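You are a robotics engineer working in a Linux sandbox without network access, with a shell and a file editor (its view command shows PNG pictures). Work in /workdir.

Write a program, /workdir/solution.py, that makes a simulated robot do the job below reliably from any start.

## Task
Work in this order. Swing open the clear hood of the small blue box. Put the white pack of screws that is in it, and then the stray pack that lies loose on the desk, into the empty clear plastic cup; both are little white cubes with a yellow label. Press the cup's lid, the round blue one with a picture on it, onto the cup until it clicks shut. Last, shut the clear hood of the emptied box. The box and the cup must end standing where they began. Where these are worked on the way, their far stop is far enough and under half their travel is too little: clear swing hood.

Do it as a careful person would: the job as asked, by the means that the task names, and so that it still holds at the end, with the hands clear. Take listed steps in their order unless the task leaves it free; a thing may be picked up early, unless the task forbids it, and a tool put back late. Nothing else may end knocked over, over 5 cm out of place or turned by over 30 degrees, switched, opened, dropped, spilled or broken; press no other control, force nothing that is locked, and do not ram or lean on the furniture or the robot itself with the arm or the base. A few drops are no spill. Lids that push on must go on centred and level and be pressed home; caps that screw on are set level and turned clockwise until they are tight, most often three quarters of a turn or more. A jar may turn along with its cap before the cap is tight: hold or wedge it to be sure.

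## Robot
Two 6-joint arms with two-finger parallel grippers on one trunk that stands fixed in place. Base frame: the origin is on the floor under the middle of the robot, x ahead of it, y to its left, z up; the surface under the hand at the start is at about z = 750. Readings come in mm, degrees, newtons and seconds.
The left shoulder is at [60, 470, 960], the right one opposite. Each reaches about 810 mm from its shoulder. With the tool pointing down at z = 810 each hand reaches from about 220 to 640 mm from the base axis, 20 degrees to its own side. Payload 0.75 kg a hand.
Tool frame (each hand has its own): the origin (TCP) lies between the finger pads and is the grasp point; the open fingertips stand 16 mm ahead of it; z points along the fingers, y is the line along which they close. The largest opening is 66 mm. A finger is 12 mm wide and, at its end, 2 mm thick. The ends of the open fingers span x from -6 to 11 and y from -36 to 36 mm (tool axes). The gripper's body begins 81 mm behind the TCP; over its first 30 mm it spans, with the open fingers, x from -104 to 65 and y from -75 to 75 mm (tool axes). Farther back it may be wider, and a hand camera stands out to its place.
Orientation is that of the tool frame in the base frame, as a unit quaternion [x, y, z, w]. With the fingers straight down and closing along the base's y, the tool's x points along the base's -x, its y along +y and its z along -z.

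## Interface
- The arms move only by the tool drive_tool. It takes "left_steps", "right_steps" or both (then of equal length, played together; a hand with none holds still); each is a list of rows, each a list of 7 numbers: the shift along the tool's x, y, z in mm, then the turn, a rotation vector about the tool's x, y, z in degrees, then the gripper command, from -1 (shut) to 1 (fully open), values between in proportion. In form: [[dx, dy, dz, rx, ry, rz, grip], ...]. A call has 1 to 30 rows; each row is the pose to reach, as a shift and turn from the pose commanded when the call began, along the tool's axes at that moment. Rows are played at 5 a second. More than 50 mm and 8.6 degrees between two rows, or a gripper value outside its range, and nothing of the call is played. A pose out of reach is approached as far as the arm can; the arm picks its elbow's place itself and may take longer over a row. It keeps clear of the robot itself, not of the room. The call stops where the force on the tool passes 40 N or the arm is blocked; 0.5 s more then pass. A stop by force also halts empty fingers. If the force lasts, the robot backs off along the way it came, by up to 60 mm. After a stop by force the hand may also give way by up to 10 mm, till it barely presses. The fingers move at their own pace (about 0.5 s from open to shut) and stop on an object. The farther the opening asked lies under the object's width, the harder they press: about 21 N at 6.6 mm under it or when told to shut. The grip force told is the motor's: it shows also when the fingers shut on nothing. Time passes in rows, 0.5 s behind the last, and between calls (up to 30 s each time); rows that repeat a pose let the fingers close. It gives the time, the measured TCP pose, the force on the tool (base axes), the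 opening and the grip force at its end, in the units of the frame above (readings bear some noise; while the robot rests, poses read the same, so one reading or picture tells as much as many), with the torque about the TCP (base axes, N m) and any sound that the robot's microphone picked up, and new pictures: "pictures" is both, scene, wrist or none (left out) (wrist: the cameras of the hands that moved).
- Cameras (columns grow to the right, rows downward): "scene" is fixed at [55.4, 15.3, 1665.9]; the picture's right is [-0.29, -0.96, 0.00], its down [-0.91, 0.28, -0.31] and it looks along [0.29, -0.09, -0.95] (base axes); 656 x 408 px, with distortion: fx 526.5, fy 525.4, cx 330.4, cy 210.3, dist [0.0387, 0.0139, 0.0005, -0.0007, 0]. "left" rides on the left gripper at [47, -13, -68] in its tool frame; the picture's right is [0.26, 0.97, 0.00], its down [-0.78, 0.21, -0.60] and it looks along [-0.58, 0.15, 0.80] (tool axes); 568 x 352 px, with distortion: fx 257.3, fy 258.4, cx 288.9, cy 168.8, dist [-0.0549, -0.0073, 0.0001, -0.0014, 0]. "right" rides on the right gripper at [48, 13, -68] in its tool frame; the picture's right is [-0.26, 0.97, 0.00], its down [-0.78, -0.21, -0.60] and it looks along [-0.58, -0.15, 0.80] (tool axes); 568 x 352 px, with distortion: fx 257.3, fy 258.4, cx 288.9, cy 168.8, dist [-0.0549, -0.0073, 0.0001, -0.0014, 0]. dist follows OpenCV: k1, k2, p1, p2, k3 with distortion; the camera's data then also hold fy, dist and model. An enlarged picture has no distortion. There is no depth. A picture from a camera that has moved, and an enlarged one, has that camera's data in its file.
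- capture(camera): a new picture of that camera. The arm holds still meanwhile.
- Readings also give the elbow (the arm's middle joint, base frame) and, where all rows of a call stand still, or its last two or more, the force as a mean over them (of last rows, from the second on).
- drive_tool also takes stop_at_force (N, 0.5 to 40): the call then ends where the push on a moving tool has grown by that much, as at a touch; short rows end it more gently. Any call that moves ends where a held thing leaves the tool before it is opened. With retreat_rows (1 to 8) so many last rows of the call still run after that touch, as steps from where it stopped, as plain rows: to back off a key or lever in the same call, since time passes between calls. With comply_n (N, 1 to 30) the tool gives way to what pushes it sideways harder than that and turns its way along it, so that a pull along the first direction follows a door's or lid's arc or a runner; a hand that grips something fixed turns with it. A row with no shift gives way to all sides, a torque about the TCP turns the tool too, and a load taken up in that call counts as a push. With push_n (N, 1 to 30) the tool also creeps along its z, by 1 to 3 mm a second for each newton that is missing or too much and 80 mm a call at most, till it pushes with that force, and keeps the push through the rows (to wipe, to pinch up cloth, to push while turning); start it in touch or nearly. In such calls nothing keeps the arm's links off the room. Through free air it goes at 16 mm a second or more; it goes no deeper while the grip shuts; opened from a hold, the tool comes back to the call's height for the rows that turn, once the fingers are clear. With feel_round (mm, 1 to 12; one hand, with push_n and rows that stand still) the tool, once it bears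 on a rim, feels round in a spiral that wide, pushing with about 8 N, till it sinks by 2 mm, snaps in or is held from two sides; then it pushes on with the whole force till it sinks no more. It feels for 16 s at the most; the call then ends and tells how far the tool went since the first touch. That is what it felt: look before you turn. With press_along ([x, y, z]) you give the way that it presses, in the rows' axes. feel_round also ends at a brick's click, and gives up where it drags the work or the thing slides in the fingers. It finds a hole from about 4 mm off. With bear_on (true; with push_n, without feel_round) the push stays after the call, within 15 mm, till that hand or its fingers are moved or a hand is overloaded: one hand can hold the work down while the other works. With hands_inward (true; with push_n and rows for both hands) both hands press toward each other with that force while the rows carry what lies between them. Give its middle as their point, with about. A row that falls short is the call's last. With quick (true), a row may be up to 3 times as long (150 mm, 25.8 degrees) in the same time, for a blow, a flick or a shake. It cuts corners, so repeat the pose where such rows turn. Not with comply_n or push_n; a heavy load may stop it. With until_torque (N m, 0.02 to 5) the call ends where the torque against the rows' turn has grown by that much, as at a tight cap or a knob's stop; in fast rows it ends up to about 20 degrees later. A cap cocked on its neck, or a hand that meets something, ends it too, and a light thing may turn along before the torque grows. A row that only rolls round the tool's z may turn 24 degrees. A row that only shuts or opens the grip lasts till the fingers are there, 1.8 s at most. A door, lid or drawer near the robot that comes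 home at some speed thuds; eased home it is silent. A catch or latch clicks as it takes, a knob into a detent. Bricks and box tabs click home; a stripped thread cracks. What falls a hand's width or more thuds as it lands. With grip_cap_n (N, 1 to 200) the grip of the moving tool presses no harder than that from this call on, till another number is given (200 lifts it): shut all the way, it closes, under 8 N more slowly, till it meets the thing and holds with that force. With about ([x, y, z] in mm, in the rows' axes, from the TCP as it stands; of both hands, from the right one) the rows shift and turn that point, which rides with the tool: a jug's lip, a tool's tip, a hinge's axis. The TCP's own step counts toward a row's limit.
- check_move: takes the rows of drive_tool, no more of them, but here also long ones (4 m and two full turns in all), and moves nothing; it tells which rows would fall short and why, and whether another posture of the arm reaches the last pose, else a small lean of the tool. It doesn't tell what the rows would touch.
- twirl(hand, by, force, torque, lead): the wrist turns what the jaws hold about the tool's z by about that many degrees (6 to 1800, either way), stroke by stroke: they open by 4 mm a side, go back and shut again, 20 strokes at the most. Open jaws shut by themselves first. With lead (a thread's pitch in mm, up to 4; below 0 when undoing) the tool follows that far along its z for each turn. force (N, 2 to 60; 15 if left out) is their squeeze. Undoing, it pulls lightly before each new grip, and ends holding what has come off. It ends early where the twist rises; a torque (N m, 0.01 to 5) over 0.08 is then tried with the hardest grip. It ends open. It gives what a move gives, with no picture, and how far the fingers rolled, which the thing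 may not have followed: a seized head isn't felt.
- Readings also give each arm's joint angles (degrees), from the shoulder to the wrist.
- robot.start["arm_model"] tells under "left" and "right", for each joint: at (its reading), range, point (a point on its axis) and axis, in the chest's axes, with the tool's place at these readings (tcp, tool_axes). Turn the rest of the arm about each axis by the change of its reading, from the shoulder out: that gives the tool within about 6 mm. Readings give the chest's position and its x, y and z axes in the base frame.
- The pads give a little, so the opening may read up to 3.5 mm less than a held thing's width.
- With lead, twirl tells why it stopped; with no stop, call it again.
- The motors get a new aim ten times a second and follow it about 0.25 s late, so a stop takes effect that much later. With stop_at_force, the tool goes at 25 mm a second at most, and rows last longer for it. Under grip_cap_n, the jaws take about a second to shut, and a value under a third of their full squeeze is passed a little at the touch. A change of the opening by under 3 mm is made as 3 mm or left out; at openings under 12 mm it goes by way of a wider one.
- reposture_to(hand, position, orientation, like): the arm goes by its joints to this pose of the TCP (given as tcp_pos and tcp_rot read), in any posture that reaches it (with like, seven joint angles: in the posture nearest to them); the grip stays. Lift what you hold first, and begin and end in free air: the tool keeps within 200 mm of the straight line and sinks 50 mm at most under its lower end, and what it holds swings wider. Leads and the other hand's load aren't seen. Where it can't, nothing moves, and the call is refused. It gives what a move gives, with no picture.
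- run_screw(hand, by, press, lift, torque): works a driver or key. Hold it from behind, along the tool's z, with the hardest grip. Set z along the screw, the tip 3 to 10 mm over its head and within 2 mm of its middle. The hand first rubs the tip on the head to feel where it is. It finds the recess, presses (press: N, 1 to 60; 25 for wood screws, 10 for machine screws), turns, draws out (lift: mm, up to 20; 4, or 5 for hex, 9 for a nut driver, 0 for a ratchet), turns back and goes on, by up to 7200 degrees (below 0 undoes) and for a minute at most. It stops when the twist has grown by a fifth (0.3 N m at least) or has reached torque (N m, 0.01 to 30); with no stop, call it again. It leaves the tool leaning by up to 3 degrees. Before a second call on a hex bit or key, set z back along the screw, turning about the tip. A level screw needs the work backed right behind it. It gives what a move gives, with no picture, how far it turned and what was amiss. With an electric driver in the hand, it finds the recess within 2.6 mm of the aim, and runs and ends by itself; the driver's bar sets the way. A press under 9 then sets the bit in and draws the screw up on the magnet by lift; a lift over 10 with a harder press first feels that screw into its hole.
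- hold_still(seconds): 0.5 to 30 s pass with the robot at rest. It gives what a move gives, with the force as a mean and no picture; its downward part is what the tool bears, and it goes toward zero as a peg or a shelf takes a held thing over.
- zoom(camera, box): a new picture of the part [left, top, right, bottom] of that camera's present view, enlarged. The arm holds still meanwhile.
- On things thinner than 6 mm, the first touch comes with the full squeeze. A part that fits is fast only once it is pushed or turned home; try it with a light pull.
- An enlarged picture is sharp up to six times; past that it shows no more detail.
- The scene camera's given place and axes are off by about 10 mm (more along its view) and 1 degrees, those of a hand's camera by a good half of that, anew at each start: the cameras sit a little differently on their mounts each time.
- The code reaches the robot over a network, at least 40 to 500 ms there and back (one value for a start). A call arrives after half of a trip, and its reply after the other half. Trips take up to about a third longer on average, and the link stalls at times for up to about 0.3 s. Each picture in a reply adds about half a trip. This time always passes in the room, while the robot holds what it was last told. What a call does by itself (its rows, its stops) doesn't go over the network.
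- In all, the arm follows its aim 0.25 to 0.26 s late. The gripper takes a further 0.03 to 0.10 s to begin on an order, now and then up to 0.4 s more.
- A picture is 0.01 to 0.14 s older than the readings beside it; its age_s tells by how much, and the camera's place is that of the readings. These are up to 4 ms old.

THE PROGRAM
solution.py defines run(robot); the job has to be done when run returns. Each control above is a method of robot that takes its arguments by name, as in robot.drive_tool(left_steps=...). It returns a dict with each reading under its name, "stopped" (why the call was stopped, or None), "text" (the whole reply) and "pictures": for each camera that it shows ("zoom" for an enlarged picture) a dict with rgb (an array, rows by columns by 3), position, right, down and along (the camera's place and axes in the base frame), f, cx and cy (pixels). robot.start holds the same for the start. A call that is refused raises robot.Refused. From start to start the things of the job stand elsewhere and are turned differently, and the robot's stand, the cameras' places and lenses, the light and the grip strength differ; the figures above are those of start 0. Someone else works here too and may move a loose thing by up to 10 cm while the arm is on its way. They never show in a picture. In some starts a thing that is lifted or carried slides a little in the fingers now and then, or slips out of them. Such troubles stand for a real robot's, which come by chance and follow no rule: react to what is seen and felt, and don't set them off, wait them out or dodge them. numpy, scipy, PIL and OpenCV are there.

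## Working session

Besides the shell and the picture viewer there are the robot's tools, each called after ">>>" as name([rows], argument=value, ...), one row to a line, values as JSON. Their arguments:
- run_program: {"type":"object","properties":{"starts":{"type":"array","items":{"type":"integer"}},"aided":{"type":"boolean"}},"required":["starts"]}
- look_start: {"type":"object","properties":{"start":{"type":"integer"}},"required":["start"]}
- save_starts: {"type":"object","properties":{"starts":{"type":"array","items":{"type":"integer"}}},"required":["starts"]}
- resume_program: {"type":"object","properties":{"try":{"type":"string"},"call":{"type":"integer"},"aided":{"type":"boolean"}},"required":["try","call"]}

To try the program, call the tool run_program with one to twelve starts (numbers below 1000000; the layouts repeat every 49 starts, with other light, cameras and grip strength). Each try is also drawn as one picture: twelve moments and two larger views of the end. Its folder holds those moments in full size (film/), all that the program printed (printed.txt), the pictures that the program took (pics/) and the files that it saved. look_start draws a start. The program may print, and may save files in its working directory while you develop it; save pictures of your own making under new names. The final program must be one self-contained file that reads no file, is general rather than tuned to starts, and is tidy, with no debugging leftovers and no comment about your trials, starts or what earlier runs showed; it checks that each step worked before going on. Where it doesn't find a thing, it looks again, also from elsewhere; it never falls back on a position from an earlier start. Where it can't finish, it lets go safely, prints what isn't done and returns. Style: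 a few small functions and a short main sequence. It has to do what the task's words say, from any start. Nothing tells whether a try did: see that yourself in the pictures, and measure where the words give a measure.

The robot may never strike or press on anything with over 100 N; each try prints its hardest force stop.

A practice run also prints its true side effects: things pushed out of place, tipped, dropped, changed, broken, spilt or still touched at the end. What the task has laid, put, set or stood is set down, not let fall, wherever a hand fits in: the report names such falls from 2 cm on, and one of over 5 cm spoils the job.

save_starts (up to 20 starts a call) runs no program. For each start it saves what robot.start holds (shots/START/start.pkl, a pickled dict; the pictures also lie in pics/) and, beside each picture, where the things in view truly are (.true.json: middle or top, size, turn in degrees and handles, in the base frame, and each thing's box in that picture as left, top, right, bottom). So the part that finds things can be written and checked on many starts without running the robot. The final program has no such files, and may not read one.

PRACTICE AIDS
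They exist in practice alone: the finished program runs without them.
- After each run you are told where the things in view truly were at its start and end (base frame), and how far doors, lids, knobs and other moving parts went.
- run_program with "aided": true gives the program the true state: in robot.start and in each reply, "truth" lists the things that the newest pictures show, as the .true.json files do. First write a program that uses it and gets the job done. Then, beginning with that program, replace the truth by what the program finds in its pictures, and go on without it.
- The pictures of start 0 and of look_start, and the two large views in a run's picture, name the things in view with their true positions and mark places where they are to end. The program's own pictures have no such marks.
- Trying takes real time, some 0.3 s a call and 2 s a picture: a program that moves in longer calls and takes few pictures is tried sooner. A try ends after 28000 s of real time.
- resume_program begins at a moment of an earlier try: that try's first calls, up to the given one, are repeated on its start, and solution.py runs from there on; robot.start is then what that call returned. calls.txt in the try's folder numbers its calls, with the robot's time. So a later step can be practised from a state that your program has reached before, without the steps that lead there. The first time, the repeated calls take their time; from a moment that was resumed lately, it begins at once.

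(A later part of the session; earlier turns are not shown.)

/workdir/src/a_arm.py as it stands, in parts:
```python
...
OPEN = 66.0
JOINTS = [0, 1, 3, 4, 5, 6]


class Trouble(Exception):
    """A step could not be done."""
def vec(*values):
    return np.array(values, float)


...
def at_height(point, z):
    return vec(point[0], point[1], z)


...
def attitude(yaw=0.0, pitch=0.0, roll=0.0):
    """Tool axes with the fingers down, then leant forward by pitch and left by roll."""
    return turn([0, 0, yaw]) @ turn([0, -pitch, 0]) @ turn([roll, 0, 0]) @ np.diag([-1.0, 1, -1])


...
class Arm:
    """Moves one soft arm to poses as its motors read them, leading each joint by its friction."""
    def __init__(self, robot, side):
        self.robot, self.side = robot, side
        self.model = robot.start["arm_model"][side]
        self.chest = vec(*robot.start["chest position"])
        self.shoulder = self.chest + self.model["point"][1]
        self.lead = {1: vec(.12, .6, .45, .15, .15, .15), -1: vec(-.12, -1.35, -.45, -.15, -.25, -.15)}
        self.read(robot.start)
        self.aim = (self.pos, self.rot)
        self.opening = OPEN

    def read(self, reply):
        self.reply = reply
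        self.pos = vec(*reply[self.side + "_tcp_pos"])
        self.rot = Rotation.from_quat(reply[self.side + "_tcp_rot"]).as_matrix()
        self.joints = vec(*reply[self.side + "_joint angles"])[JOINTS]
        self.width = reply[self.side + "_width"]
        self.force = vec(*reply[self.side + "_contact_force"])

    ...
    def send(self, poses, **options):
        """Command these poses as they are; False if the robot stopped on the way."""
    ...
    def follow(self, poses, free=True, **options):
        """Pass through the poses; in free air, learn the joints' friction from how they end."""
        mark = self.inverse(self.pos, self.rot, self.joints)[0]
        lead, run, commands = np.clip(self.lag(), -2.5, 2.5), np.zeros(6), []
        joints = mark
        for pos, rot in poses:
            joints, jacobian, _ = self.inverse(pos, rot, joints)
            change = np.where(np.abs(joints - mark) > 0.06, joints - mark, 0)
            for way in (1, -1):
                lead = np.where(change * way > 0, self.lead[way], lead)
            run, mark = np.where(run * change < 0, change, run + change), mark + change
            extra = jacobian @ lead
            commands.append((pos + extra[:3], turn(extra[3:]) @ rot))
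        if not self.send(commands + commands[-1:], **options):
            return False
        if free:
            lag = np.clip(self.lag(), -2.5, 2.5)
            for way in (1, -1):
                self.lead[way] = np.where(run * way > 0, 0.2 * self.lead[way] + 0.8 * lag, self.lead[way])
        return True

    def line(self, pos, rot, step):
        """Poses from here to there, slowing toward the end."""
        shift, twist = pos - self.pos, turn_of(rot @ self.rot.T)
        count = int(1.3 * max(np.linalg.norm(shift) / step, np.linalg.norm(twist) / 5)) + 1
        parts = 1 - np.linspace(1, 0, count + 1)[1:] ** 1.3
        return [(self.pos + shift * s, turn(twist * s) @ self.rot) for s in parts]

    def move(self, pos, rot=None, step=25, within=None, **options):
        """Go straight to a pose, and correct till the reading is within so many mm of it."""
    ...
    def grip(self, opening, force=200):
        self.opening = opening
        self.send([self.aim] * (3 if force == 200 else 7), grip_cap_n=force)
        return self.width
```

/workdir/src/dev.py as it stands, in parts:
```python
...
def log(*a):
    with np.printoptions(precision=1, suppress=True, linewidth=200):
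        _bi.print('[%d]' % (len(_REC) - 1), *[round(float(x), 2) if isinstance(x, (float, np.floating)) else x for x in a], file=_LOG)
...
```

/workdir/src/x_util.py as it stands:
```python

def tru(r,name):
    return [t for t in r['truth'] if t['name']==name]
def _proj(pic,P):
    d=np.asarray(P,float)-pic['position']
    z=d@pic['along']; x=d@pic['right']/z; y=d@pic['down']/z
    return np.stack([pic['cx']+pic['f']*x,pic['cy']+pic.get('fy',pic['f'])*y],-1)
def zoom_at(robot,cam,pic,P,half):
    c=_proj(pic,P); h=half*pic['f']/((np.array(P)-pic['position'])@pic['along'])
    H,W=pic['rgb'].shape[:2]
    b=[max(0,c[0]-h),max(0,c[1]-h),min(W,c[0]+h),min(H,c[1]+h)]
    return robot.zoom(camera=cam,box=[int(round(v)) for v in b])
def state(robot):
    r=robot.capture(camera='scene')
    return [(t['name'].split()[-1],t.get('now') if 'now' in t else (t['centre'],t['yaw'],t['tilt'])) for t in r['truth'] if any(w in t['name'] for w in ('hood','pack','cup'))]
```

View /workdir/v/a.jpg

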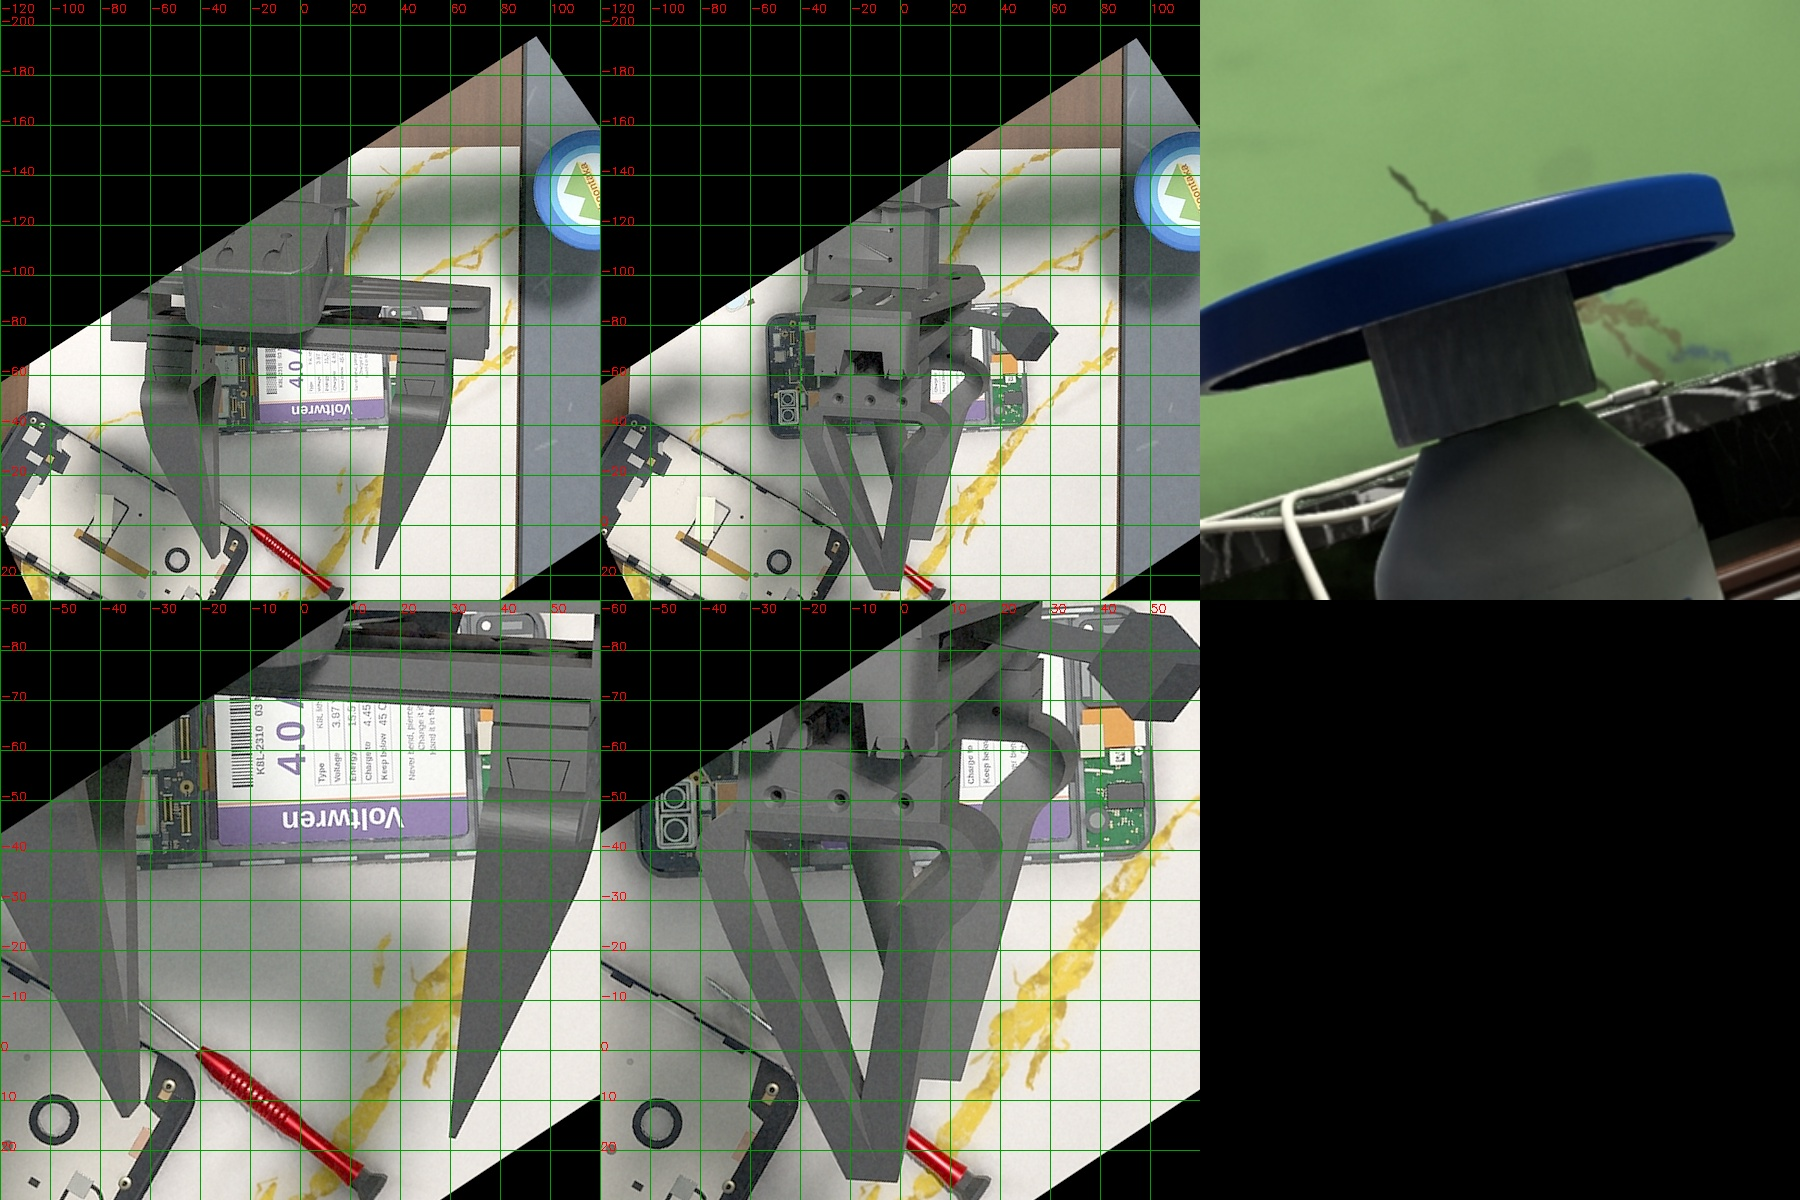

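```bash
cd /workdir
cat > x2.py <<'E'
def info(A):
    r=A.reply
    h=tru(r,'clear swing hood'); b=tru(r,'blue swing-hood box')
    log('aim',A.aim[0],'tip',A.pos+A.rot[:,2]*16,'F',A.force,'hood',h and h[0]['now'],b and (b[0]['centre'],b[0]['yaw'],b[0]['tilt']))
def run(robot):
    st=robot.start; S=st['pictures']['scene']
    L=Arm(robot,'left');R=Arm(robot,'right')
    R.move(vec(230,-350,1030))
    P=vec(*tru(st,'clear swing hood')[0]['pivot'])
    o=attitude(0,0)
    L.move(P+[-70,0,110],o,pictures='wrist')
    L.grip(34)
    L.move(P+[-20,0,70],o,within=1.5,pictures='wrist'); info(L)
    for k in range(12):
        L.send([(L.aim[0]-[0,0,2.5],L.aim[1])]); log(L.aim[0],L.pos,L.force)
    p0,o=L.aim
    a0=np.radians(-22)
    for a in np.radians(np.arange(-14,60,8)):
        L.send([(p0+40*vec(np.sin(a)-np.sin(a0),0,np.cos(a)-np.cos(a0)),o)],pictures='wrist'); info(L)
    L.move(L.pos+[10,0,40],pictures='wrist'); info(L)
    L.move(P+[-70,0,110],attitude(0,0),pictures='wrist'); info(L)
    L.move(P+[-90,0,30],attitude(0,60),pictures='wrist'); info(L)
    zoom_at(robot,'scene',S,P,70)
E
cat src/a_arm.py src/x_util.py x2.py src/dev.py > solution.py
```

```text
(no output)
```

>>> run_program(starts=[23,32], aided=true)

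```text
start 23: the program ran to its end; ended at 36 s after 30 calls; force stops 0; side effects: none; picture: runs/008_start23/film.png
truly, at the start (base frame, mm): clear swing hood middle [468.0, 75.0, 803.0], turned to -0.0 degrees (shut 0.0, open 72.0); sealed pack of screws middle [467.0, 75.0, 765.0], turned -90.0 degrees; clear water cup middle [300.0, -184.0, 795.0], turned 178.0 degrees; sealed pack of screws middle [292.0, -349.0, 761.0], turned 48.0 degrees; blue cup lid middle [430.0, -250.0, 863.0], turned -90.0 degrees; white talc bottle middle [430.0, -250.0, 803.0], turned -90.0 degrees; blue bottle cap middle [538.0, 279.0, 1061.0], turned -50.0 degrees; blue swing-hood box middle [479.0, 75.0, 772.0], turned -90.0 degrees; large water bottle middle [538.0, 279.0, 907.0], turned -50.0 degrees; loudspeaker module middle [534.0, -168.0, 755.0], turned -87.0 degrees; used tissue wad middle [596.0, -201.0, 753.0]; white phone battery middle [583.0, -146.0, 755.0], turned -87.0 degrees; red precision screwdriver middle [609.0, -46.0, 754.0], turned -131.0 degrees; opened grey phone middle [597.0, -145.0, 753.0], turned -87.0 degrees; short side strap middle [522.0, -459.0, 757.0]; green main board middle [616.0, -300.0, 755.0], turned 112.0 degrees
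truly, at the end (base frame, mm): clear swing hood middle [517.0, 65.0, 803.0], turned to -0.0 degrees (shut 0.0, open 72.0); sealed pack of screws middle [516.0, 66.0, 765.0], turned -90.0 degrees; clear water cup middle [300.0, -184.0, 795.0], turned 178.0 degrees; sealed pack of screws middle [292.0, -349.0, 761.0], turned 48.0 degrees; blue swing-hood box middle [527.0, 66.0, 772.0], turned -90.0 degrees; red precision screwdriver middle [609.0, -46.0, 754.0], turned -131.0 degrees; large water bottle middle [538.0, 279.0, 907.0], turned -50.0 degrees; blue cup lid middle [430.0, -250.0, 863.0], turned -90.0 degrees; small black screwdriver middle [654.0, 43.0, 753.0], turned 58.0 degrees; loudspeaker module middle [534.0, -168.0, 755.0], turned -87.0 degrees; blue pry stick middle [673.0, 15.0, 753.0], turned -120.0 degrees; clear tool bag middle [675.0, 19.0, 755.0]; white phone battery middle [583.0, -146.0, 755.0], turned -87.0 degrees; opened grey phone middle [597.0, -145.0, 753.0], turned -87.0 degrees; white talc bottle middle [430.0, -250.0, 803.0], turned -90.0 degrees; black main board middle [647.0, -142.0, 755.0], turned -87.0 degrees
truly, parts that move: clear swing hood turns from 0 (shut) to 72 (open) degrees: -0 at the start, -0 to -0 on the way, -0 at the end; watch bracelet end turns from 0 (shut) to 100 (open) degrees: -0 at the start, -0 to -0 on the way, -0 at the end

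start 32: the program ran to its end; ended at 36 s after 31 calls; force stops 0; side effects: hood box was pushed out of place; picture: runs/008_start32/film.png
truly, at the start (base frame, mm): clear swing hood middle [468.0, 125.0, 803.0], turned to -0.0 degrees (shut 0.0, open 72.0); sealed pack of screws middle [467.0, 125.0, 765.0], turned -90.0 degrees; clear water cup middle [316.0, -211.0, 795.0], turned -62.0 degrees; sealed pack of screws middle [445.0, -295.0, 761.0], turned 64.0 degrees; blue cup lid middle [430.0, -200.0, 863.0], turned -90.0 degrees; blue bottle cap middle [538.0, 329.0, 1061.0], turned -50.0 degrees; white talc bottle middle [430.0, -200.0, 803.0], turned -90.0 degrees; blue swing-hood box middle [479.0, 125.0, 772.0], turned -90.0 degrees; large water bottle middle [538.0, 329.0, 907.0], turned -50.0 degrees
truly, at the end (base frame, mm): clear swing hood middle [518.0, 116.0, 803.0], turned to -0.0 degrees (shut 0.0, open 72.0); sealed pack of screws middle [517.0, 116.0, 765.0], turned -90.0 degrees; clear water cup middle [316.0, -211.0, 795.0], turned -62.0 degrees; sealed pack of screws middle [445.0, -295.0, 761.0], turned 64.0 degrees; blue swing-hood box middle [529.0, 116.0, 772.0], turned -90.0 degrees; red precision screwdriver middle [609.0, 4.0, 754.0], turned -131.0 degrees; large water bottle middle [538.0, 329.0, 907.0], turned -50.0 degrees; small black screwdriver middle [654.0, 93.0, 753.0], turned 58.0 degrees; blue pry stick middle [673.0, 65.0, 753.0], turned -120.0 degrees; loudspeaker module middle [534.0, -118.0, 755.0], turned -87.0 degrees; clear tool bag middle [675.0, 69.0, 755.0]; blue cup lid middle [430.0, -200.0, 863.0], turned -90.0 degrees; white phone battery middle [583.0, -96.0, 755.0],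 turned -87.0 degrees; opened grey phone middle [597.0, -95.0, 753.0], turned -87.0 degrees; white talc bottle middle [430.0, -200.0, 803.0], turned -90.0 degrees; black main board middle [647.0, -92.0, 755.0], turned -87.0 degrees
truly, parts that move: clear swing hood turns from 0 (shut) to 72 (open) degrees: -0 at the start, -0 to -0 on the way, -0 at the end
```

```bash
cd /workdir; cut -c1-170 runs/008*23/log.txt;  cut -c1-170 runs/008*32/log.txt | tail -n +9 | grep -v move
```

```text
[1] right move 0 [ 230. -350. 1030.] err [-1.4 -1.2  1.4] [ 0.7 -1.   0.1] F [9.5 9.7 4.1]
[2] left move 0 [402.  75. 898.] err [ 0.4 -1.   1.5] [-0.1  0.1  0. ] F [-12.6  13.6  -0.2]
[4] left move 0 [452.  75. 858.] err [-0.8  0.7 -0.6] [0.1 0.1 0. ] F [-17.8  18.   -0.4]
[4] aim [452.1  77.  853.4] tip [451.2  75.7 841.4] F [-17.8  18.   -0.4] hood -0.0 ([479.0, 75.0, 772.0], -90.0, 0)
[5] [452.1  77.  850.9] [451.1  76.  856.3] [-14.1  15.3  -0.2]
[6] [452.1  77.  848.4] [451.3  75.4 855. ] [-4.1  4.   4.8]
[7] [452.1  77.  845.9] [451.8  75.4 853. ] [-5.2  4.4  4.2]
[8] [452.1  77.  843.4] [452.2  74.6 851.8] [ 3.2 -2.7  5.3]
[9] [452.1  77.  840.9] [451.9  75.  849.8] [ 3.9 -2.6  5.5]
[10] [452.1  77.  838.4] [452.5  74.7 847.5] [ 3.  -1.2  5.3]
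[11] [452.1  77.  835.9] [451.7  75.3 844.9] [ 3.4 -3.2  5.1]
[12] [452.1  77.  833.4] [452.1  74.9 841.8] [ 2.3 -2.7  6.1]
[13] [452.1  77.  830.9] [452.1  74.9 840.6] [ 7.3 -7.8  8.8]
[14] [452.1  77.  828.4] [452.5  74.6 840.5] [ 2.9 -4.9 11.1]
[15] [452.1  77.  825.9] [452.8  74.3 840.4] [ 0.6  0.  13. ]
[16] [452.1  77.  823.4] [453.5  73.9 840.3] [-2.5  3.2 12.8]
[17] aim [457.4  77.  825.1] tip [457.   72.  824.2] F [-16.7  15.2   6.9] hood -0.0 ([483.0, 72.0, 772.0], -90.0, 0)
[18] aim [462.9  77.  826. ] tip [461.3  71.2 824.5] F [-18.3  15.3   6.9] hood -0.0 ([487.0, 71.0, 772.0], -90.0, 0)
[19] aim [468.5  77.  826.2] tip [467.2  70.3 824.3] F [-17.7  16.1   6.9] hood -0.0 ([493.0, 70.0, 772.0], -90.0, 0)
[20] aim [474.   77.  825.7] tip [473.2  70.  824.6] F [-19.1  15.6   6.1] hood -0.0 ([500.0, 70.0, 772.0], -90.0, 0)
[21] aim [479.4  77.  824.3] tip [478.8  69.  824.4] F [-19.9  15.8   7.5] hood -0.0 ([505.0, 69.0, 772.0], -90.0, 0)
[22] aim [484.6  77.  822.2] tip [483.6  68.2 824.2] F [-20.2  15.6   8.5] hood -0.0 ([510.0, 68.0, 772.0], -90.0, 0)
[23] aim [489.5  77.  819.4] tip [488.3  67.6 824.1] F [-19.9  15.8  10.7] hood -0.0 ([514.0, 67.0, 772.0], -90.0, 0)
[24] aim [493.8  77.  816. ] tip [493.3  67.  823.9] F [-20.8  13.7  13.8] hood -0.0 ([519.0, 67.0, 772.0], -90.0, 0)
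[25] aim [497.7  77.  812. ] tip [497.2  66.2 823.9] F [-20.7  14.5  14.6] hood -0.0 ([523.0, 66.0, 772.0], -90.0, 0)
[26] aim [501.   77.  807.5] tip [501.1  65.2 823.9] F [-22.2  16.1  17.9] hood -0.0 ([527.0, 65.0, 772.0], -89.0, 0)
[27] left move 0 [510.6  65.7 879.9] err [-0.7  2.8 13.3] [-0.5 -0.7  0.2] F [-5.5  3.1  1.1]
[27] aim [513.4  66.  895.4] tip [510.6  67.9 877.2] F [-5.5  3.1  1.1] hood -0.0 ([527.0, 66.0, 772.0], -90.0, 0)
[28] left move 0 [402.  75. 898.] err [ -3.5   3.1 -32.7] [2.4 1.9 0. ] F [ 12.2 -13.2  -4.1]
[28] aim [400.3  76.1 879.9] tip [398.   78.8 849.3] F [ 12.2 -13.2  -4.1] hood -0.0 ([527.0, 66.0, 772.0], -90.0, 0)
[29] left move 0 [382.  75. 818.] err [4.3 2.9 7.7] [-0.1 -1.3  1.4] F [ 2.1 -1.6  5.3]
[29] aim [384.   80.7 817.9] tip [400.3  78.2 818. ] F [ 2.1 -1.6  5.3] hood -0.0 ([527.0, 66.0, 772.0], -90.0, 0)
[9] [454.7 126.8 844. ] [455.  124.  850.7] [-3.3  1.5  4.2]
[10] [454.7 126.8 841.5] [455.9 123.4 849.2] [ 2.5 -3.   5.8]
[11] [454.7 126.8 839. ] [455.8 123.2 846.8] [ 2.4 -3.4  4.8]
[12] [454.7 126.8 836.5] [456.2 123.1 844.6] [ 2.  -3.4  6.3]
[13] [454.7 126.8 834. ] [456.2 123.5 842. ] [ 3.  -2.9  6.4]
[14] [454.7 126.8 831.5] [455.3 124.2 840.5] [0.1 0.1 7.2]
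[15] [454.7 126.8 829. ] [455.6 123.9 840.2] [ 8.2 -6.6 11.8]
[16] [454.7 126.8 826.5] [456.1 123.6 840. ] [ 5.8 -5.2 13.4]
[17] [454.7 126.8 824. ] [456.8 123.  840.2] [ 2.3 -3.3 14.9]
[18] aim [460.1 126.8 825.7] tip [459.3 122.  824. ] F [-17.1  12.6  10.3] hood -0.0 ([482.0, 123.0, 772.0], -90.0, 0)
[19] aim [465.6 126.8 826.7] tip [464.7 120.9 824.2] F [-17.6  12.8   8.9] hood -0.0 ([488.0, 122.0, 772.0], -90.0, 0)
[20] aim [471.1 126.8 826.9] tip [468.9 120.5 824.1] F [-18.   12.7   9.2] hood -0.0 ([492.0, 122.0, 772.0], -90.0, 0)
[21] aim [476.7 126.8 826.3] tip [474.9 120.6 824.3] F [-18.8  12.4   8.7] hood -0.0 ([498.0, 122.0, 772.0], -90.0, 0)
[22] aim [482.1 126.8 824.9] tip [479.8 120.4 824.2] F [-19.9  12.6   8.6] hood -0.0 ([503.0, 122.0, 772.0], -90.0, 0)
[23] aim [487.3 126.8 822.9] tip [486.6 119.2 824. ] F [-19.6  14.   11.2] hood -0.0 ([510.0, 120.0, 772.0], -90.0, 0)
[24] aim [492.1 126.8 820.1] tip [491.5 118.3 824. ] F [-19.7  13.1  14.1] hood -0.0 ([515.0, 119.0, 772.0], -90.0, 0)
[25] aim [496.5 126.8 816.6] tip [497.1 117.1 824. ] F [-21.   12.3  14.5] hood -0.0 ([520.0, 118.0, 772.0], -90.0, 0)
[26] aim [500.4 126.8 812.6] tip [501.  116.1 824.2] F [-22.2  14.1  16.2] hood -0.0 ([524.0, 117.0, 772.0], -90.0, 0)
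[27] aim [503.7 126.8 808.1] tip [505.5 115.1 824.2] F [-24.3  15.   19.6] hood -0.0 ([529.0, 116.0, 772.0], -90.0, 0)
[28] aim [517.2 118.5 875.6] tip [516.1 116.8 856.5] F [-19.5  13.9  -4. ] hood -0.0 ([529.0, 116.0, 772.0], -90.0, 0)
[29] aim [402.4 125.4 907.2] tip [403.2 126.8 878.9] F [ 8.9 -9.2 -4.1] hood -0.0 ([529.0, 116.0, 772.0], -90.0, 0)
[30] aim [379.6 123.2 819. ] tip [397.4 119.2 819.6] F [ 2.7 -3.6  5.6] hood -0.0 ([529.0, 116.0, 772.0], -90.0, 0)
```

```bash
cd /workdir
python3 - <<'E'
s=open('src/a_arm.py').read()
s=s.replace('''        self.lead = {1: vec(.12, .6, .45, .15, .15, .15), -1: vec(-.12, -1.35, -.45, -.15, -.25, -.15)}
''','''        self.lead = dict(FRICTION)
''')
s=s.replace('''JOINTS = [0, 1, 3, 4, 5, 6]
''','''JOINTS = [0, 1, 3, 4, 5, 6]
# Degrees by which each joint trails its command, going up and going down.
FRICTION = {1: np.array([.12, .6, .45, .15, .15, .15]), -1: -np.array([.12, 1.35, .45, .15, .25, .15])}
''')
s=s.replace('''            lag = np.clip(self.lag(), -2.5, 2.5)
            for way in (1, -1):
                self.lead[way] = np.where(run * way > 0, 0.2 * self.lead[way] + 0.8 * lag, self.lead[way])
''','''            for way in (1, -1):
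                lag = np.clip(self.lag(), FRICTION[way] - 0.6, FRICTION[way] + 0.6)
                self.lead[way] = np.where(run * way > 0, 0.4 * self.lead[way] + 0.6 * lag, self.lead[way])
''')
open('src/a_arm.py','w').write(s)
E
cat > x2.py <<'E'
def info(A,P):
    r=A.reply
    h=tru(r,'clear swing hood'); b=tru(r,'blue swing-hood box')
    log('lag',A.aim[0]-A.pos,'c',A.pos+A.rot@[5.5,0,16]-P,'F',A.force,'hood',h and (h[0]['now'],h[0]['pivot']-P),b and (b[0]['yaw'],b[0]['tilt']))
    return h and vec(*h[0]['pivot'])
def run(robot):
    st=robot.start; S=st['pictures']['scene']
    L=Arm(robot,'left');R=Arm(robot,'right')
    R.move(vec(230,-350,1030))
    P0=P=vec(*tru(st,'clear swing hood')[0]['pivot'])
    o=attitude(0,20); c=o@[5.5,0,16]
    L.move(P+[-70,0,110],o,pictures='wrist')
    L.grip(34)
    for a0,a1 in ((0,40),(0,30),(0,30),(0,-30),(0,-30),(0,-30)):
        arc=lambda a:P+38*vec(np.sin(np.radians(a)),0,np.cos(np.radians(a)))-c
        L.move(arc(a0)+[0,0,12],o,within=2,pictures='wrist'); info(L,P0)
        L.follow(L.line(arc(a0)-[0,0,8],o,5),free=False,pictures='wrist'); info(L,P0)
        for a in np.arange(a0,a1+np.sign(a1),10*np.sign(a1))[1:]:
            L.follow([(arc(b)-[0,0,8],o) for b in (a-5*np.sign(a1),a)],free=False,pictures='wrist'); Q=info(L,P0)
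        P=Q
        L.follow(L.line(at_height(L.pos,865),o,8),free=False)
    L.move(P+[-70,0,110],attitude(0,0),pictures='wrist'); info(L,P0)
E
cat src/a_arm.py src/x_util.py x2.py src/dev.py > solution.py
```

```text
(no output)
```

>>> run_program(starts=[23,32], aided=true)

```text
start 23: the program ran to its end; ended at 71 s after 48 calls; force stops 0; side effects: none; picture: runs/009_start23/film.png
truly, at the start (base frame, mm): clear swing hood middle [468.0, 75.0, 803.0], turned to -0.0 degrees (shut 0.0, open 72.0); sealed pack of screws middle [467.0, 75.0, 765.0], turned -90.0 degrees; clear water cup middle [300.0, -184.0, 795.0], turned 178.0 degrees; sealed pack of screws middle [292.0, -349.0, 761.0], turned 48.0 degrees; blue cup lid middle [430.0, -250.0, 863.0], turned -90.0 degrees; white talc bottle middle [430.0, -250.0, 803.0], turned -90.0 degrees; blue bottle cap middle [538.0, 279.0, 1061.0], turned -50.0 degrees; blue swing-hood box middle [479.0, 75.0, 772.0], turned -90.0 degrees; large water bottle middle [538.0, 279.0, 907.0], turned -50.0 degrees; loudspeaker module middle [534.0, -168.0, 755.0], turned -87.0 degrees; used tissue wad middle [596.0, -201.0, 753.0]; white phone battery middle [583.0, -146.0, 755.0], turned -87.0 degrees; red precision screwdriver middle [609.0, -46.0, 754.0], turned -131.0 degrees; opened grey phone middle [597.0, -145.0, 753.0], turned -87.0 degrees; short side strap middle [522.0, -459.0, 757.0]; green main board middle [616.0, -300.0, 755.0], turned 112.0 degrees
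truly, at the end (base frame, mm): clear swing hood middle [500.0, 67.0, 803.0], turned to -0.0 degrees (shut 0.0, open 72.0); sealed pack of screws middle [499.0, 66.0, 765.0], turned -81.0 degrees; clear water cup middle [300.0, -184.0, 795.0], turned 178.0 degrees; sealed pack of screws middle [292.0, -349.0, 761.0], turned 48.0 degrees; blue swing-hood box middle [511.0, 69.0, 772.0], turned -80.0 degrees; large water bottle middle [538.0, 279.0, 907.0], turned -50.0 degrees; red precision screwdriver middle [609.0, -46.0, 754.0], turned -131.0 degrees; small black screwdriver middle [654.0, 43.0, 753.0], turned 58.0 degrees; blue pry stick middle [673.0, 15.0, 753.0], turned -120.0 degrees; clear tool bag middle [675.0, 19.0, 755.0]; blue cup lid middle [430.0, -250.0, 863.0], turned -90.0 degrees; blue bottle cap middle [538.0, 279.0, 1061.0], turned -50.0 degrees; steel wristwatch middle [732.0, 63.0, 899.0], turned -62.0 degrees; loudspeaker module middle [534.0, -168.0, 755.0], turned -87.0 degrees; white phone battery middle [583.0, -146.0, 755.0], turned -87.0 degrees; opened grey phone middle [597.0, -145.0, 753.0], turned -87.0 degrees
truly, parts that move: clear swing hood turns from 0 (shut) to 72 (open) degrees: -0 at the start, -0 to 0.1 on the way, -0 at the end; watch bracelet end turns from 0 (shut) to 100 (open) degrees: -0 at the start, -0 to -0 on the way, -0 at the end

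start 32: the program ran to its end; ended at 63 s after 44 calls; force stops 0; side effects: none; picture: runs/009_start32/film.png
truly, at the start (base frame, mm): clear swing hood middle [468.0, 125.0, 803.0], turned to -0.0 degrees (shut 0.0, open 72.0); sealed pack of screws middle [467.0, 125.0, 765.0], turned -90.0 degrees; clear water cup middle [316.0, -211.0, 795.0], turned -62.0 degrees; sealed pack of screws middle [445.0, -295.0, 761.0], turned 64.0 degrees; blue cup lid middle [430.0, -200.0, 863.0], turned -90.0 degrees; blue bottle cap middle [538.0, 329.0, 1061.0], turned -50.0 degrees; white talc bottle middle [430.0, -200.0, 803.0], turned -90.0 degrees; blue swing-hood box middle [479.0, 125.0, 772.0], turned -90.0 degrees; large water bottle middle [538.0, 329.0, 907.0], turned -50.0 degrees
truly, at the end (base frame, mm): clear swing hood middle [501.0, 115.0, 803.0], turned to -0.0 degrees (shut 0.0, open 72.0); sealed pack of screws middle [490.0, 116.0, 765.0], turned -93.0 degrees; clear water cup middle [316.0, -211.0, 795.0], turned -62.0 degrees; sealed pack of screws middle [445.0, -295.0, 761.0], turned 64.0 degrees; blue swing-hood box middle [512.0, 115.0, 772.0], turned -93.0 degrees; red precision screwdriver middle [609.0, 4.0, 754.0], turned -131.0 degrees; large water bottle middle [538.0, 329.0, 907.0], turned -50.0 degrees; small black screwdriver middle [654.0, 93.0, 753.0], turned 58.0 degrees; blue pry stick middle [673.0, 65.0, 753.0], turned -120.0 degrees; clear tool bag middle [675.0, 69.0, 755.0]; steel wristwatch middle [732.0, 113.0, 899.0], turned -62.0 degrees; loudspeaker module middle [534.0, -118.0, 755.0], turned -87.0 degrees; white phone battery middle [583.0, -96.0, 755.0], turned -87.0 degrees; blue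 cup lid middle [430.0, -200.0, 863.0], turned -90.0 degrees; opened grey phone middle [597.0, -95.0, 753.0], turned -87.0 degrees; black back shell middle [704.0, -1.0, 754.0], turned -119.0 degrees
truly, parts that move: clear swing hood turns from 0 (shut) to 72 (open) degrees: -0 at the start, -0 to 0.2 on the way, -0 at the end; watch bracelet end turns from 0 (shut) to 100 (open) degrees: -0 at the start, -0 to -0 on the way, -0 at the end
```

```bash
cd /workdir; for s in 23 32; do grep -v move runs/009*$s/log.txt | sed 's/array//; s/  */ /g'; done
```

```text
[5] lag [ 3. 0. 12.2] c [-0.2 0.4 48.9] F [ 13.9 -15.7 -2.5] hood (-0.0, ([0., 0., 0.])) (-90.0, 0)
[6] lag [ -2.4 5.4 -18.3] c [ 0.9 -5.1 40.9] F [-0.4 -0.8 11.5] hood (0.0, ([0., 0., 0.])) (-90.0, 0)
[7] lag [ 1.3 7.8 -15.6] c [ 5.9 -6.6 40.4] F [-14.5 12.9 8.3] hood (0.1, ([5., 0., 0.])) (-89.0, 0)
[8] lag [ 0.1 8.5 -17.6] c [13.4 -7.4 40.6] F [-14.3 13. 8.4] hood (0.1, ([11., 0., 0.])) (-87.0, 0)
[9] lag [ 0.4 8.8 -20.2] c [19.2 -7.6 40.4] F [-13. 11.5 10. ] hood (0.1, ([16., 1., 0.])) (-85.0, 0)
[10] lag [ 1.6 11.2 -24. ] c [ 23.7 -10. 40.4] F [-14.7 10.7 12.2] hood (0.1, ([20., 1., 0.])) (-85.0, 0)
[14] lag [ 3. -1. 20.5] c [20. -0. 48.6] F [ 6.4 -7.7 -6.4] hood (-0.0, ([22., 1., 0.])) (-85.0, 0)
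[15] lag [ -3.6 3.2 -17.4] c [22.3 -1.9 40. ] F [ 5.4 -4.9 14.2] hood (0.0, ([24., -1., 0.])) (-85.0, 0)
[16] lag [ 1.1 6.3 -15.4] c [26.2 -2.7 40.1] F [-15.2 13.5 7.7] hood (0.0, ([28., -2., 0.])) (-85.0, 0)
[17] lag [ 0.1 7.5 -17.2] c [33.7 -3.8 40.1] F [-15.8 13.3 8.9] hood (0.0, ([35., -3., 0.])) (-85.0, 0)
[18] lag [ -0.1 8.6 -19.7] c [39.9 -5.1 39.8] F [-15.8 13.1 9.1] hood (0.0, ([41., -4., 0.])) (-85.0, 0)
[22] lag [ 0.5 0.5 16. ] c [41. -5.6 49.3] F [ 17.1 -17.2 -2.4] hood (-0.0, ([42., -4., 0.])) (-85.0, 0)
[23] lag [ -2.3 7.4 -18.6] c [43.3 -7.4 40.2] F [ 7.5 -10.4 15.5] hood (0.1, ([44., -5., 0.])) (-85.0, 0)
[24] lag [ -0.4 6.8 -13.1] c [49.3 -8.3 40.1] F [-4.3 2.5 8. ] hood (0.0, ([50., -7., 0.])) (-84.0, 0)
[25] lag [ 2. 6.8 -14.9] c [53.3 -8.3 40.2] F [-17.8 15.2 7.1] hood (0.0, ([54., -7., 0.])) (-84.0, 0)
[26] lag [ 0.2 7.5 -17.9] c [61.1 -8.9 40.3] F [-16.7 14.5 7.4] hood (0.0, ([62., -8., 0.])) (-85.0, 0)
[29] lag [-0.2 -0.4 -3.1] c [61.5 -6.7 50.3] F [-19.9 19.3 -0.9] hood (-0.0, ([62., -6., 0.])) (-85.0, 0)
[30] lag [ -2.4 3.4 -17.3] c [ 63. -10.9 40.4] F [-3.3 3. 10.6] hood (0.0, ([64., -7., 0.])) (-85.0, 0)
[31] lag [-2.4 -1.7 6.6] c [60.1 -9.3 40.5] F [ 20.6 -19. 1.9] hood (-0.0, ([62., -7., 0.])) (-85.0, 0)
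[32] lag [-4. -1.8 5. ] c [55.2 -9.2 40.2] F [ 16.8 -15.3 2.7] hood (-0.0, ([58., -6., 0.])) (-84.0, 0)
[33] lag [-5.2 -2.5 2.5] c [50.4 -8.6 39.8] F [ 16.8 -15.9 3.2] hood (-0.0, ([53., -6., 0.])) (-84.0, 0)
[35] lag [-0.4 2.8 -7.7] c [53.7 -6.1 50.6] F [-1.3 -0.2 3.8] hood (-0.0, ([53., -5., 0.])) (-83.0, 0)
[36] lag [ -4.8 4.1 -18. ] c [56.1 -9.3 40.7] F [ 6.6 -6.9 12.9] hood (0.0, ([55., -8., 0.])) (-83.0, 0)
[37] lag [-2.7 -0.9 6. ] c [50.8 -7.9 40.1] F [ 19.1 -19.2 2.5] hood (-0.0, ([53., -7., 0.])) (-83.0, 0)
[38] lag [-5. -1.2 4.3] c [46.8 -7.5 40. ] F [ 14.6 -12.8 1. ] hood (-0.0, ([49., -7., 0.])) (-83.0, 0)
[39] lag [-5.7 -1.9 1.5] c [41.5 -6.9 39.8] F [ 16.3 -15.6 2.5] hood (-0.0, ([44., -6., 0.])) (-82.0, 0)
[42] lag [-0.7 3.5 -8.7] c [44.2 -6.1 49.5] F [ 2.3 -3.5 6. ] hood (-0.0, ([43., -6., 0.])) (-82.0, 0)
[43] lag [ -2.9 5.2 -19.1] c [46.7 -7.6 40.4] F [ 7.4 -8. 13.9] hood (0.1, ([46., -8., 0.])) (-82.0, 0)
[44] lag [-2.5 -1. 4.1] c [41. -7.4 40.8] F [ 15.2 -14.3 2. ] hood (-0.0, ([41., -8., 0.])) (-82.0, 0)
[45] lag [-2.8 -2.7 3.4] c [35. -5.6 39.6] F [ 17. -16.6 3.5] hood (-0.0, ([38., -6., 0.])) (-81.0, 0)
[46] lag [-4.9 -2.4 0.4] c [30.9 -6.1 39.7] F [ 16.9 -15.9 4.7] hood (-0.0, ([34., -7., 0.])) (-81.0, 0)
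[48] lag [ 2.8 -0.2 19.5] c [-41.3 -7.1 94.6] F [ 0.5 -1.8 -7.8] hood (-0.0, ([33., -7., 0.])) (-80.0, 0)
[5] lag [ 2.7 2.6 -4. ] c [-0.2 -1.7 50.5] F [-8.6 8.9 1.8] hood (-0.0, ([0., 0., 0.])) (-90.0, 0)
[6] lag [ -3. 7. -21.4] c [ 2.1 -2.2 41.9] F [-2.5 0.1 16.7] hood (0.1, ([ 2., -1., 0.])) (-90.0, 0)
[7] lag [ -1.1 5.9 -16.5] c [10. -4.7 42.1] F [-15.2 12.5 11.7] hood (0.1, ([10., -4., 0.])) (-90.0, 0)
[8] lag [ -1.2 7.6 -18.4] c [16.4 -6.4 42.2] F [-15. 11.8 12.6] hood (0.1, ([16., -5., 0.])) (-90.0, 0)
[9] lag [ -1.6 7.7 -21.1] c [23.1 -6.8 42.2] F [-15. 11.2 13.4] hood (0.1, ([23., -5., 0.])) (-90.0, 0)
[10] lag [ -1.2 6.9 -24.9] c [29.1 -7.5 42.4] F [-15.3 11.4 16.3] hood (0.1, ([29., -6., 0.])) (-90.0, 0)
[12] lag [-0.7 4. -9.1] c [29. -5.2 49.1] F [ 2.2 -3.1 6.4] hood (-0.0, ([29., -5., 0.])) (-90.0, 0)
[13] lag [ -2.9 7.6 -21.7] c [31.1 -9.6 42.3] F [ 2.2 -3.8 16.1] hood (0.1, ([31., -7., 0.])) (-90.0, 0)
[14] lag [ 0.3 6.4 -16.7] c [ 37.2 -11.3 42.3] F [-16. 12.7 9.5] hood (0.1, ([37., -8., 0.])) (-90.0, 0)
[15] lag [ 1.1 7.4 -18.6] c [ 42.8 -12.2 42.5] F [-16.8 12.6 9.8] hood (0.1, ([42., -9., 0.])) (-90.0, 0)
[16] lag [ -0.1 8.6 -21.5] c [ 50.1 -13.4 42.5] F [-15.9 11.7 11.9] hood (0.1, ([ 50., -10., 0.])) (-90.0, 0)
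[20] lag [ 4.1 -2.1 16.8] c [49.8 -9.9 50.4] F [-5.7 5. -6.9] hood (-0.0, ([50., -9., 0.])) (-90.0, 0)
[21] lag [ -3. 7.1 -21.6] c [ 53. -12.7 42.8] F [ 3. -3.7 15.5] hood (0.1, ([ 54., -12., 0.])) (-90.0, 0)
[22] lag [ -0.9 6.3 -16.4] c [ 59.5 -15.3 42.3] F [-17.3 12.7 10.1] hood (0.1, ([ 61., -15., 0.])) (-91.0, 0)
[23] lag [ -0.6 8.1 -18.2] c [ 65.7 -17. 42.4] F [-18.4 13.8 9.8] hood (0.1, ([ 67., -16., 0.])) (-91.0, 0)
[24] lag [ 0. 8.1 -21. ] c [ 71. -17. 42.3] F [-18.1 13.3 12.3] hood (0.1, ([ 72., -17., 0.])) (-92.0, 0)
[26] lag [-1.5 2.1 -8.3] c [ 71.8 -17.2 49.2] F [ 2.2 -0.8 5.1] hood (-0.0, ([ 73., -16., 0.])) (-92.0, 0)
[27] lag [ -3.6 7. -21.1] c [ 75.8 -19.8 42.5] F [ 10.4 -12.6 17.4] hood (0.1, ([ 75., -18., 0.])) (-92.0, 0)
[28] lag [-5.2 0.2 -1.7] c [ 72.2 -18.1 42.8] F [ 20.1 -15.9 5.9] hood (-0.0, ([ 72., -16., 0.])) (-92.0, 0)
[29] lag [-6.1 -1.3 -3.5] c [ 66.7 -16.7 42.8] F [ 20.5 -14.9 6.3] hood (-0.0, ([ 67., -15., 0.])) (-92.0, 0)
[30] lag [-8.9 -1.1 -6.4] c [ 63.5 -16.9 42.8] F [ 16.7 -11.2 5.9] hood (-0.0, ([ 64., -15., 0.])) (-92.0, 0)
[32] lag [ 0.3 3.6 -9.2] c [ 62.4 -15.5 50.2] F [ 1.8 -3.5 5.5] hood (-0.0, ([ 61., -15., 0.])) (-93.0, 0)
[33] lag [ -3. 6.2 -19.9] c [ 67.6 -16.8 41.2] F [-0.5 0. 13.4] hood (0.1, ([ 61., -15., 0.])) (-93.0, 0)
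[34] lag [-5.8 -0.3 -0.2] c [ 65.2 -16. 41.5] F [ 18.3 -14.4 3.3] hood (-0.0, ([ 59., -14., 0.])) (-93.0, 0)
[35] lag [-6.1 -0.7 -2. ] c [ 59. -15.6 41.5] F [ 16.5 -11.9 5.6] hood (-0.0, ([ 53., -14., 0.])) (-93.0, 0)
[36] lag [-8.5 -0.9 -5. ] c [ 55.5 -15.6 41.6] F [ 15.1 -10.5 6. ] hood (-0.0, ([ 49., -14., 0.])) (-93.0, 0)
[38] lag [ 0.8 -0.9 12.6] c [ 49.2 -13.9 49.1] F [ 18.7 -16. -0.9] hood (-0.0, ([ 47., -13., 0.])) (-93.0, 0)
[39] lag [ -6.6 4. -21.1] c [ 53.2 -16.6 41.2] F [10.4 -9.6 17.5] hood (0.2, ([ 47., -13., 0.])) (-93.0, 0)
[40] lag [-6.4 -0.6 0.3] c [ 50. -15.4 41.7] F [ 18.5 -13.9 2.7] hood (-0.0, ([ 45., -12., 0.])) (-93.0, 0)
[41] lag [-8. -1.4 -1.5] c [ 45.3 -14.6 41.7] F [ 19.2 -14.6 6.3] hood (-0.0, ([ 40., -11., 0.])) (-93.0, 0)
[42] lag [-9.3 -2.1 -4.6] c [ 40.6 -13.9 41.9] F [ 18.3 -13.4 7.8] hood (-0.0, ([ 35., -11., 0.])) (-93.0, 0)
[44] lag [ 1.9 -3.2 19.6] c [-41.1 -11. 91.3] F [ 0.6 0.3 -7.8] hood (-0.0, ([ 33., -10., 0.])) (-93.0, 0)
```

```bash
cd /workdir; python3 - <<'E'
s=open('x2.py').read()
i=s.index('    for a0,a1'); 
s=s[:i]+'''    o=attitude(0,0); c=o@[5.5,0,16]
    for rep in range(2):
        L.move(P+[18,0,50]-c,o,within=2,pictures='wrist'); info(L,P0)
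        L.follow(L.line(P+[18,0,32]-c,o,5),free=False,pictures='wrist'); info(L,P0)
        for k in range(1,10):
            L.send([(L.aim[0]-[0,0,4],L.aim[1])]*2,pictures='wrist'); Q=info(L,P0)
            if L.pos[2]-16<P[2]+22 or L.force[2]>32: break
        P=Q
        L.follow(L.line(at_height(L.pos,865),o,8),free=False)
    L.move(P+[-70,0,110],attitude(0,0),pictures='wrist'); info(L,P0)
'''
open('x2.py','w').write(s)
E
cat src/a_arm.py src/x_util.py x2.py src/dev.py > solution.py
```

```text
(no output)
```

>>> run_program(starts=[34,40], aided=true)

```text
start 34: the program ran to its end; ended at 32 s after 19 calls; force stops 0; side effects: none; picture: runs/010_start34/film.png
truly, at the start (base frame, mm): clear swing hood middle [418.0, 125.0, 803.0], turned to -0.0 degrees (shut 0.0, open 72.0); sealed pack of screws middle [417.0, 125.0, 765.0], turned -90.0 degrees; clear water cup middle [377.0, -60.0, 795.0], turned 95.0 degrees; sealed pack of screws middle [241.0, -306.0, 761.0], turned 141.0 degrees; blue cup lid middle [380.0, -200.0, 863.0], turned -90.0 degrees; blue swing-hood box middle [429.0, 125.0, 772.0], turned -90.0 degrees; large water bottle middle [488.0, 329.0, 907.0], turned -50.0 degrees; white talc bottle middle [380.0, -200.0, 803.0], turned -90.0 degrees; red precision screwdriver middle [559.0, 4.0, 754.0], turned -131.0 degrees; steel wristwatch middle [682.0, 112.0, 899.0], turned -62.0 degrees; loudspeaker module middle [484.0, -118.0, 755.0], turned -87.0 degrees; small black screwdriver middle [604.0, 93.0, 753.0], turned 58.0 degrees; blue pry stick middle [623.0, 65.0, 753.0], turned -120.0 degrees; watch bracelet end middle [710.0, 128.0, 897.0], turned to -0.0 degrees (shut 0.0, open 100.0); white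 phone battery middle [533.0, -96.0, 755.0], turned -87.0 degrees; clear tool bag middle [625.0, 69.0, 755.0]
truly, at the end (base frame, mm): clear swing hood middle [396.0, 125.0, 798.0], turned to 67.7 degrees (shut 0.0, open 72.0); sealed pack of screws middle [378.0, 124.0, 765.0], turned -88.0 degrees; clear water cup middle [377.0, -60.0, 795.0], turned 95.0 degrees; sealed pack of screws middle [241.0, -306.0, 761.0], turned 141.0 degrees; blue swing-hood box middle [390.0, 125.0, 772.0], turned -88.0 degrees; large water bottle middle [488.0, 329.0, 907.0], turned -50.0 degrees; blue cup lid middle [380.0, -200.0, 863.0], turned -90.0 degrees; red precision screwdriver middle [559.0, 4.0, 754.0], turned -131.0 degrees; loudspeaker module middle [484.0, -118.0, 755.0], turned -87.0 degrees; small black screwdriver middle [604.0, 93.0, 753.0], turned 58.0 degrees; blue pry stick middle [623.0, 65.0, 753.0], turned -120.0 degrees; white phone battery middle [533.0, -96.0, 755.0], turned -87.0 degrees; clear tool bag middle [625.0, 69.0, 755.0]; opened grey phone middle [547.0, -95.0, 753.0], turned -87.0 degrees; steel wristwatch middle [682.0, 112.0, 899.0], turned -62.0 degrees; short side strap middle [472.0, -409.0, 757.0]
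truly, parts that move: clear swing hood turns from 0 (shut) to 72 (open) degrees: -0 at the start, -0 to 67.7 on the way, 67.7 at the end; watch bracelet end turns from 0 (shut) to 100 (open) degrees: -0 at the start, -0 to -0 on the way, -0 at the end

start 40: the program ran to its end; ended at 37 s after 21 calls; force stops 0; side effects: none; picture: runs/010_start40/film.png
truly, at the start (base frame, mm): clear swing hood middle [418.0, 75.0, 803.0], turned to -0.0 degrees (shut 0.0, open 72.0); sealed pack of screws middle [417.0, 75.0, 765.0], turned -90.0 degrees; clear water cup middle [289.0, -51.0, 795.0], turned -67.0 degrees; sealed pack of screws middle [244.0, -349.0, 761.0], turned 110.0 degrees; blue cup lid middle [380.0, -250.0, 863.0], turned -90.0 degrees; blue bottle cap middle [488.0, 279.0, 1061.0], turned -50.0 degrees; white talc bottle middle [380.0, -250.0, 803.0], turned -90.0 degrees; blue swing-hood box middle [429.0, 75.0, 772.0], turned -90.0 degrees; large water bottle middle [488.0, 279.0, 907.0], turned -50.0 degrees; loudspeaker module middle [484.0, -168.0, 755.0], turned -87.0 degrees; red precision screwdriver middle [559.0, -46.0, 754.0], turned -131.0 degrees; white phone battery middle [533.0, -146.0, 755.0], turned -87.0 degrees; used tissue wad middle [546.0, -201.0, 753.0]; steel wristwatch middle [682.0, 63.0, 899.0], turned -62.0 degrees; opened grey phone middle [547.0, -145.0, 753.0], turned -87.0 degrees; small black screwdriver middle [604.0, 43.0, 753.0], turned 58.0 degrees
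truly, at the end (base frame, mm): clear swing hood middle [393.0, 70.0, 797.0], turned to 69.6 degrees (shut 0.0, open 72.0); sealed pack of screws middle [374.0, 68.0, 765.0], turned -85.0 degrees; clear water cup middle [289.0, -51.0, 795.0], turned -67.0 degrees; sealed pack of screws middle [244.0, -349.0, 761.0], turned 110.0 degrees; blue swing-hood box middle [387.0, 70.0, 772.0], turned -85.0 degrees; blue cup lid middle [380.0, -250.0, 863.0], turned -90.0 degrees; large water bottle middle [488.0, 279.0, 907.0], turned -50.0 degrees; red precision screwdriver middle [559.0, -46.0, 754.0], turned -131.0 degrees; blue bottle cap middle [488.0, 279.0, 1061.0], turned -50.0 degrees; loudspeaker module middle [484.0, -168.0, 755.0], turned -87.0 degrees; small black screwdriver middle [604.0, 43.0, 753.0], turned 58.0 degrees; white phone battery middle [533.0, -146.0, 755.0], turned -87.0 degrees; blue pry stick middle [623.0, 15.0, 753.0], turned -120.0 degrees; clear tool bag middle [625.0, 19.0, 755.0]; opened grey phone middle [547.0, -145.0, 753.0], turned -87.0 degrees; steel wristwatch middle [682.0, 63.0, 899.0], turned -62.0 degrees
truly, parts that move: clear swing hood turns from 0 (shut) to 72 (open) degrees: -0 at the start, -0 to 69.6 on the way, 69.6 at the end; watch bracelet end turns from 0 (shut) to 100 (open) degrees: -0 at the start, -0 to -0 on the way, -0 at the end
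```

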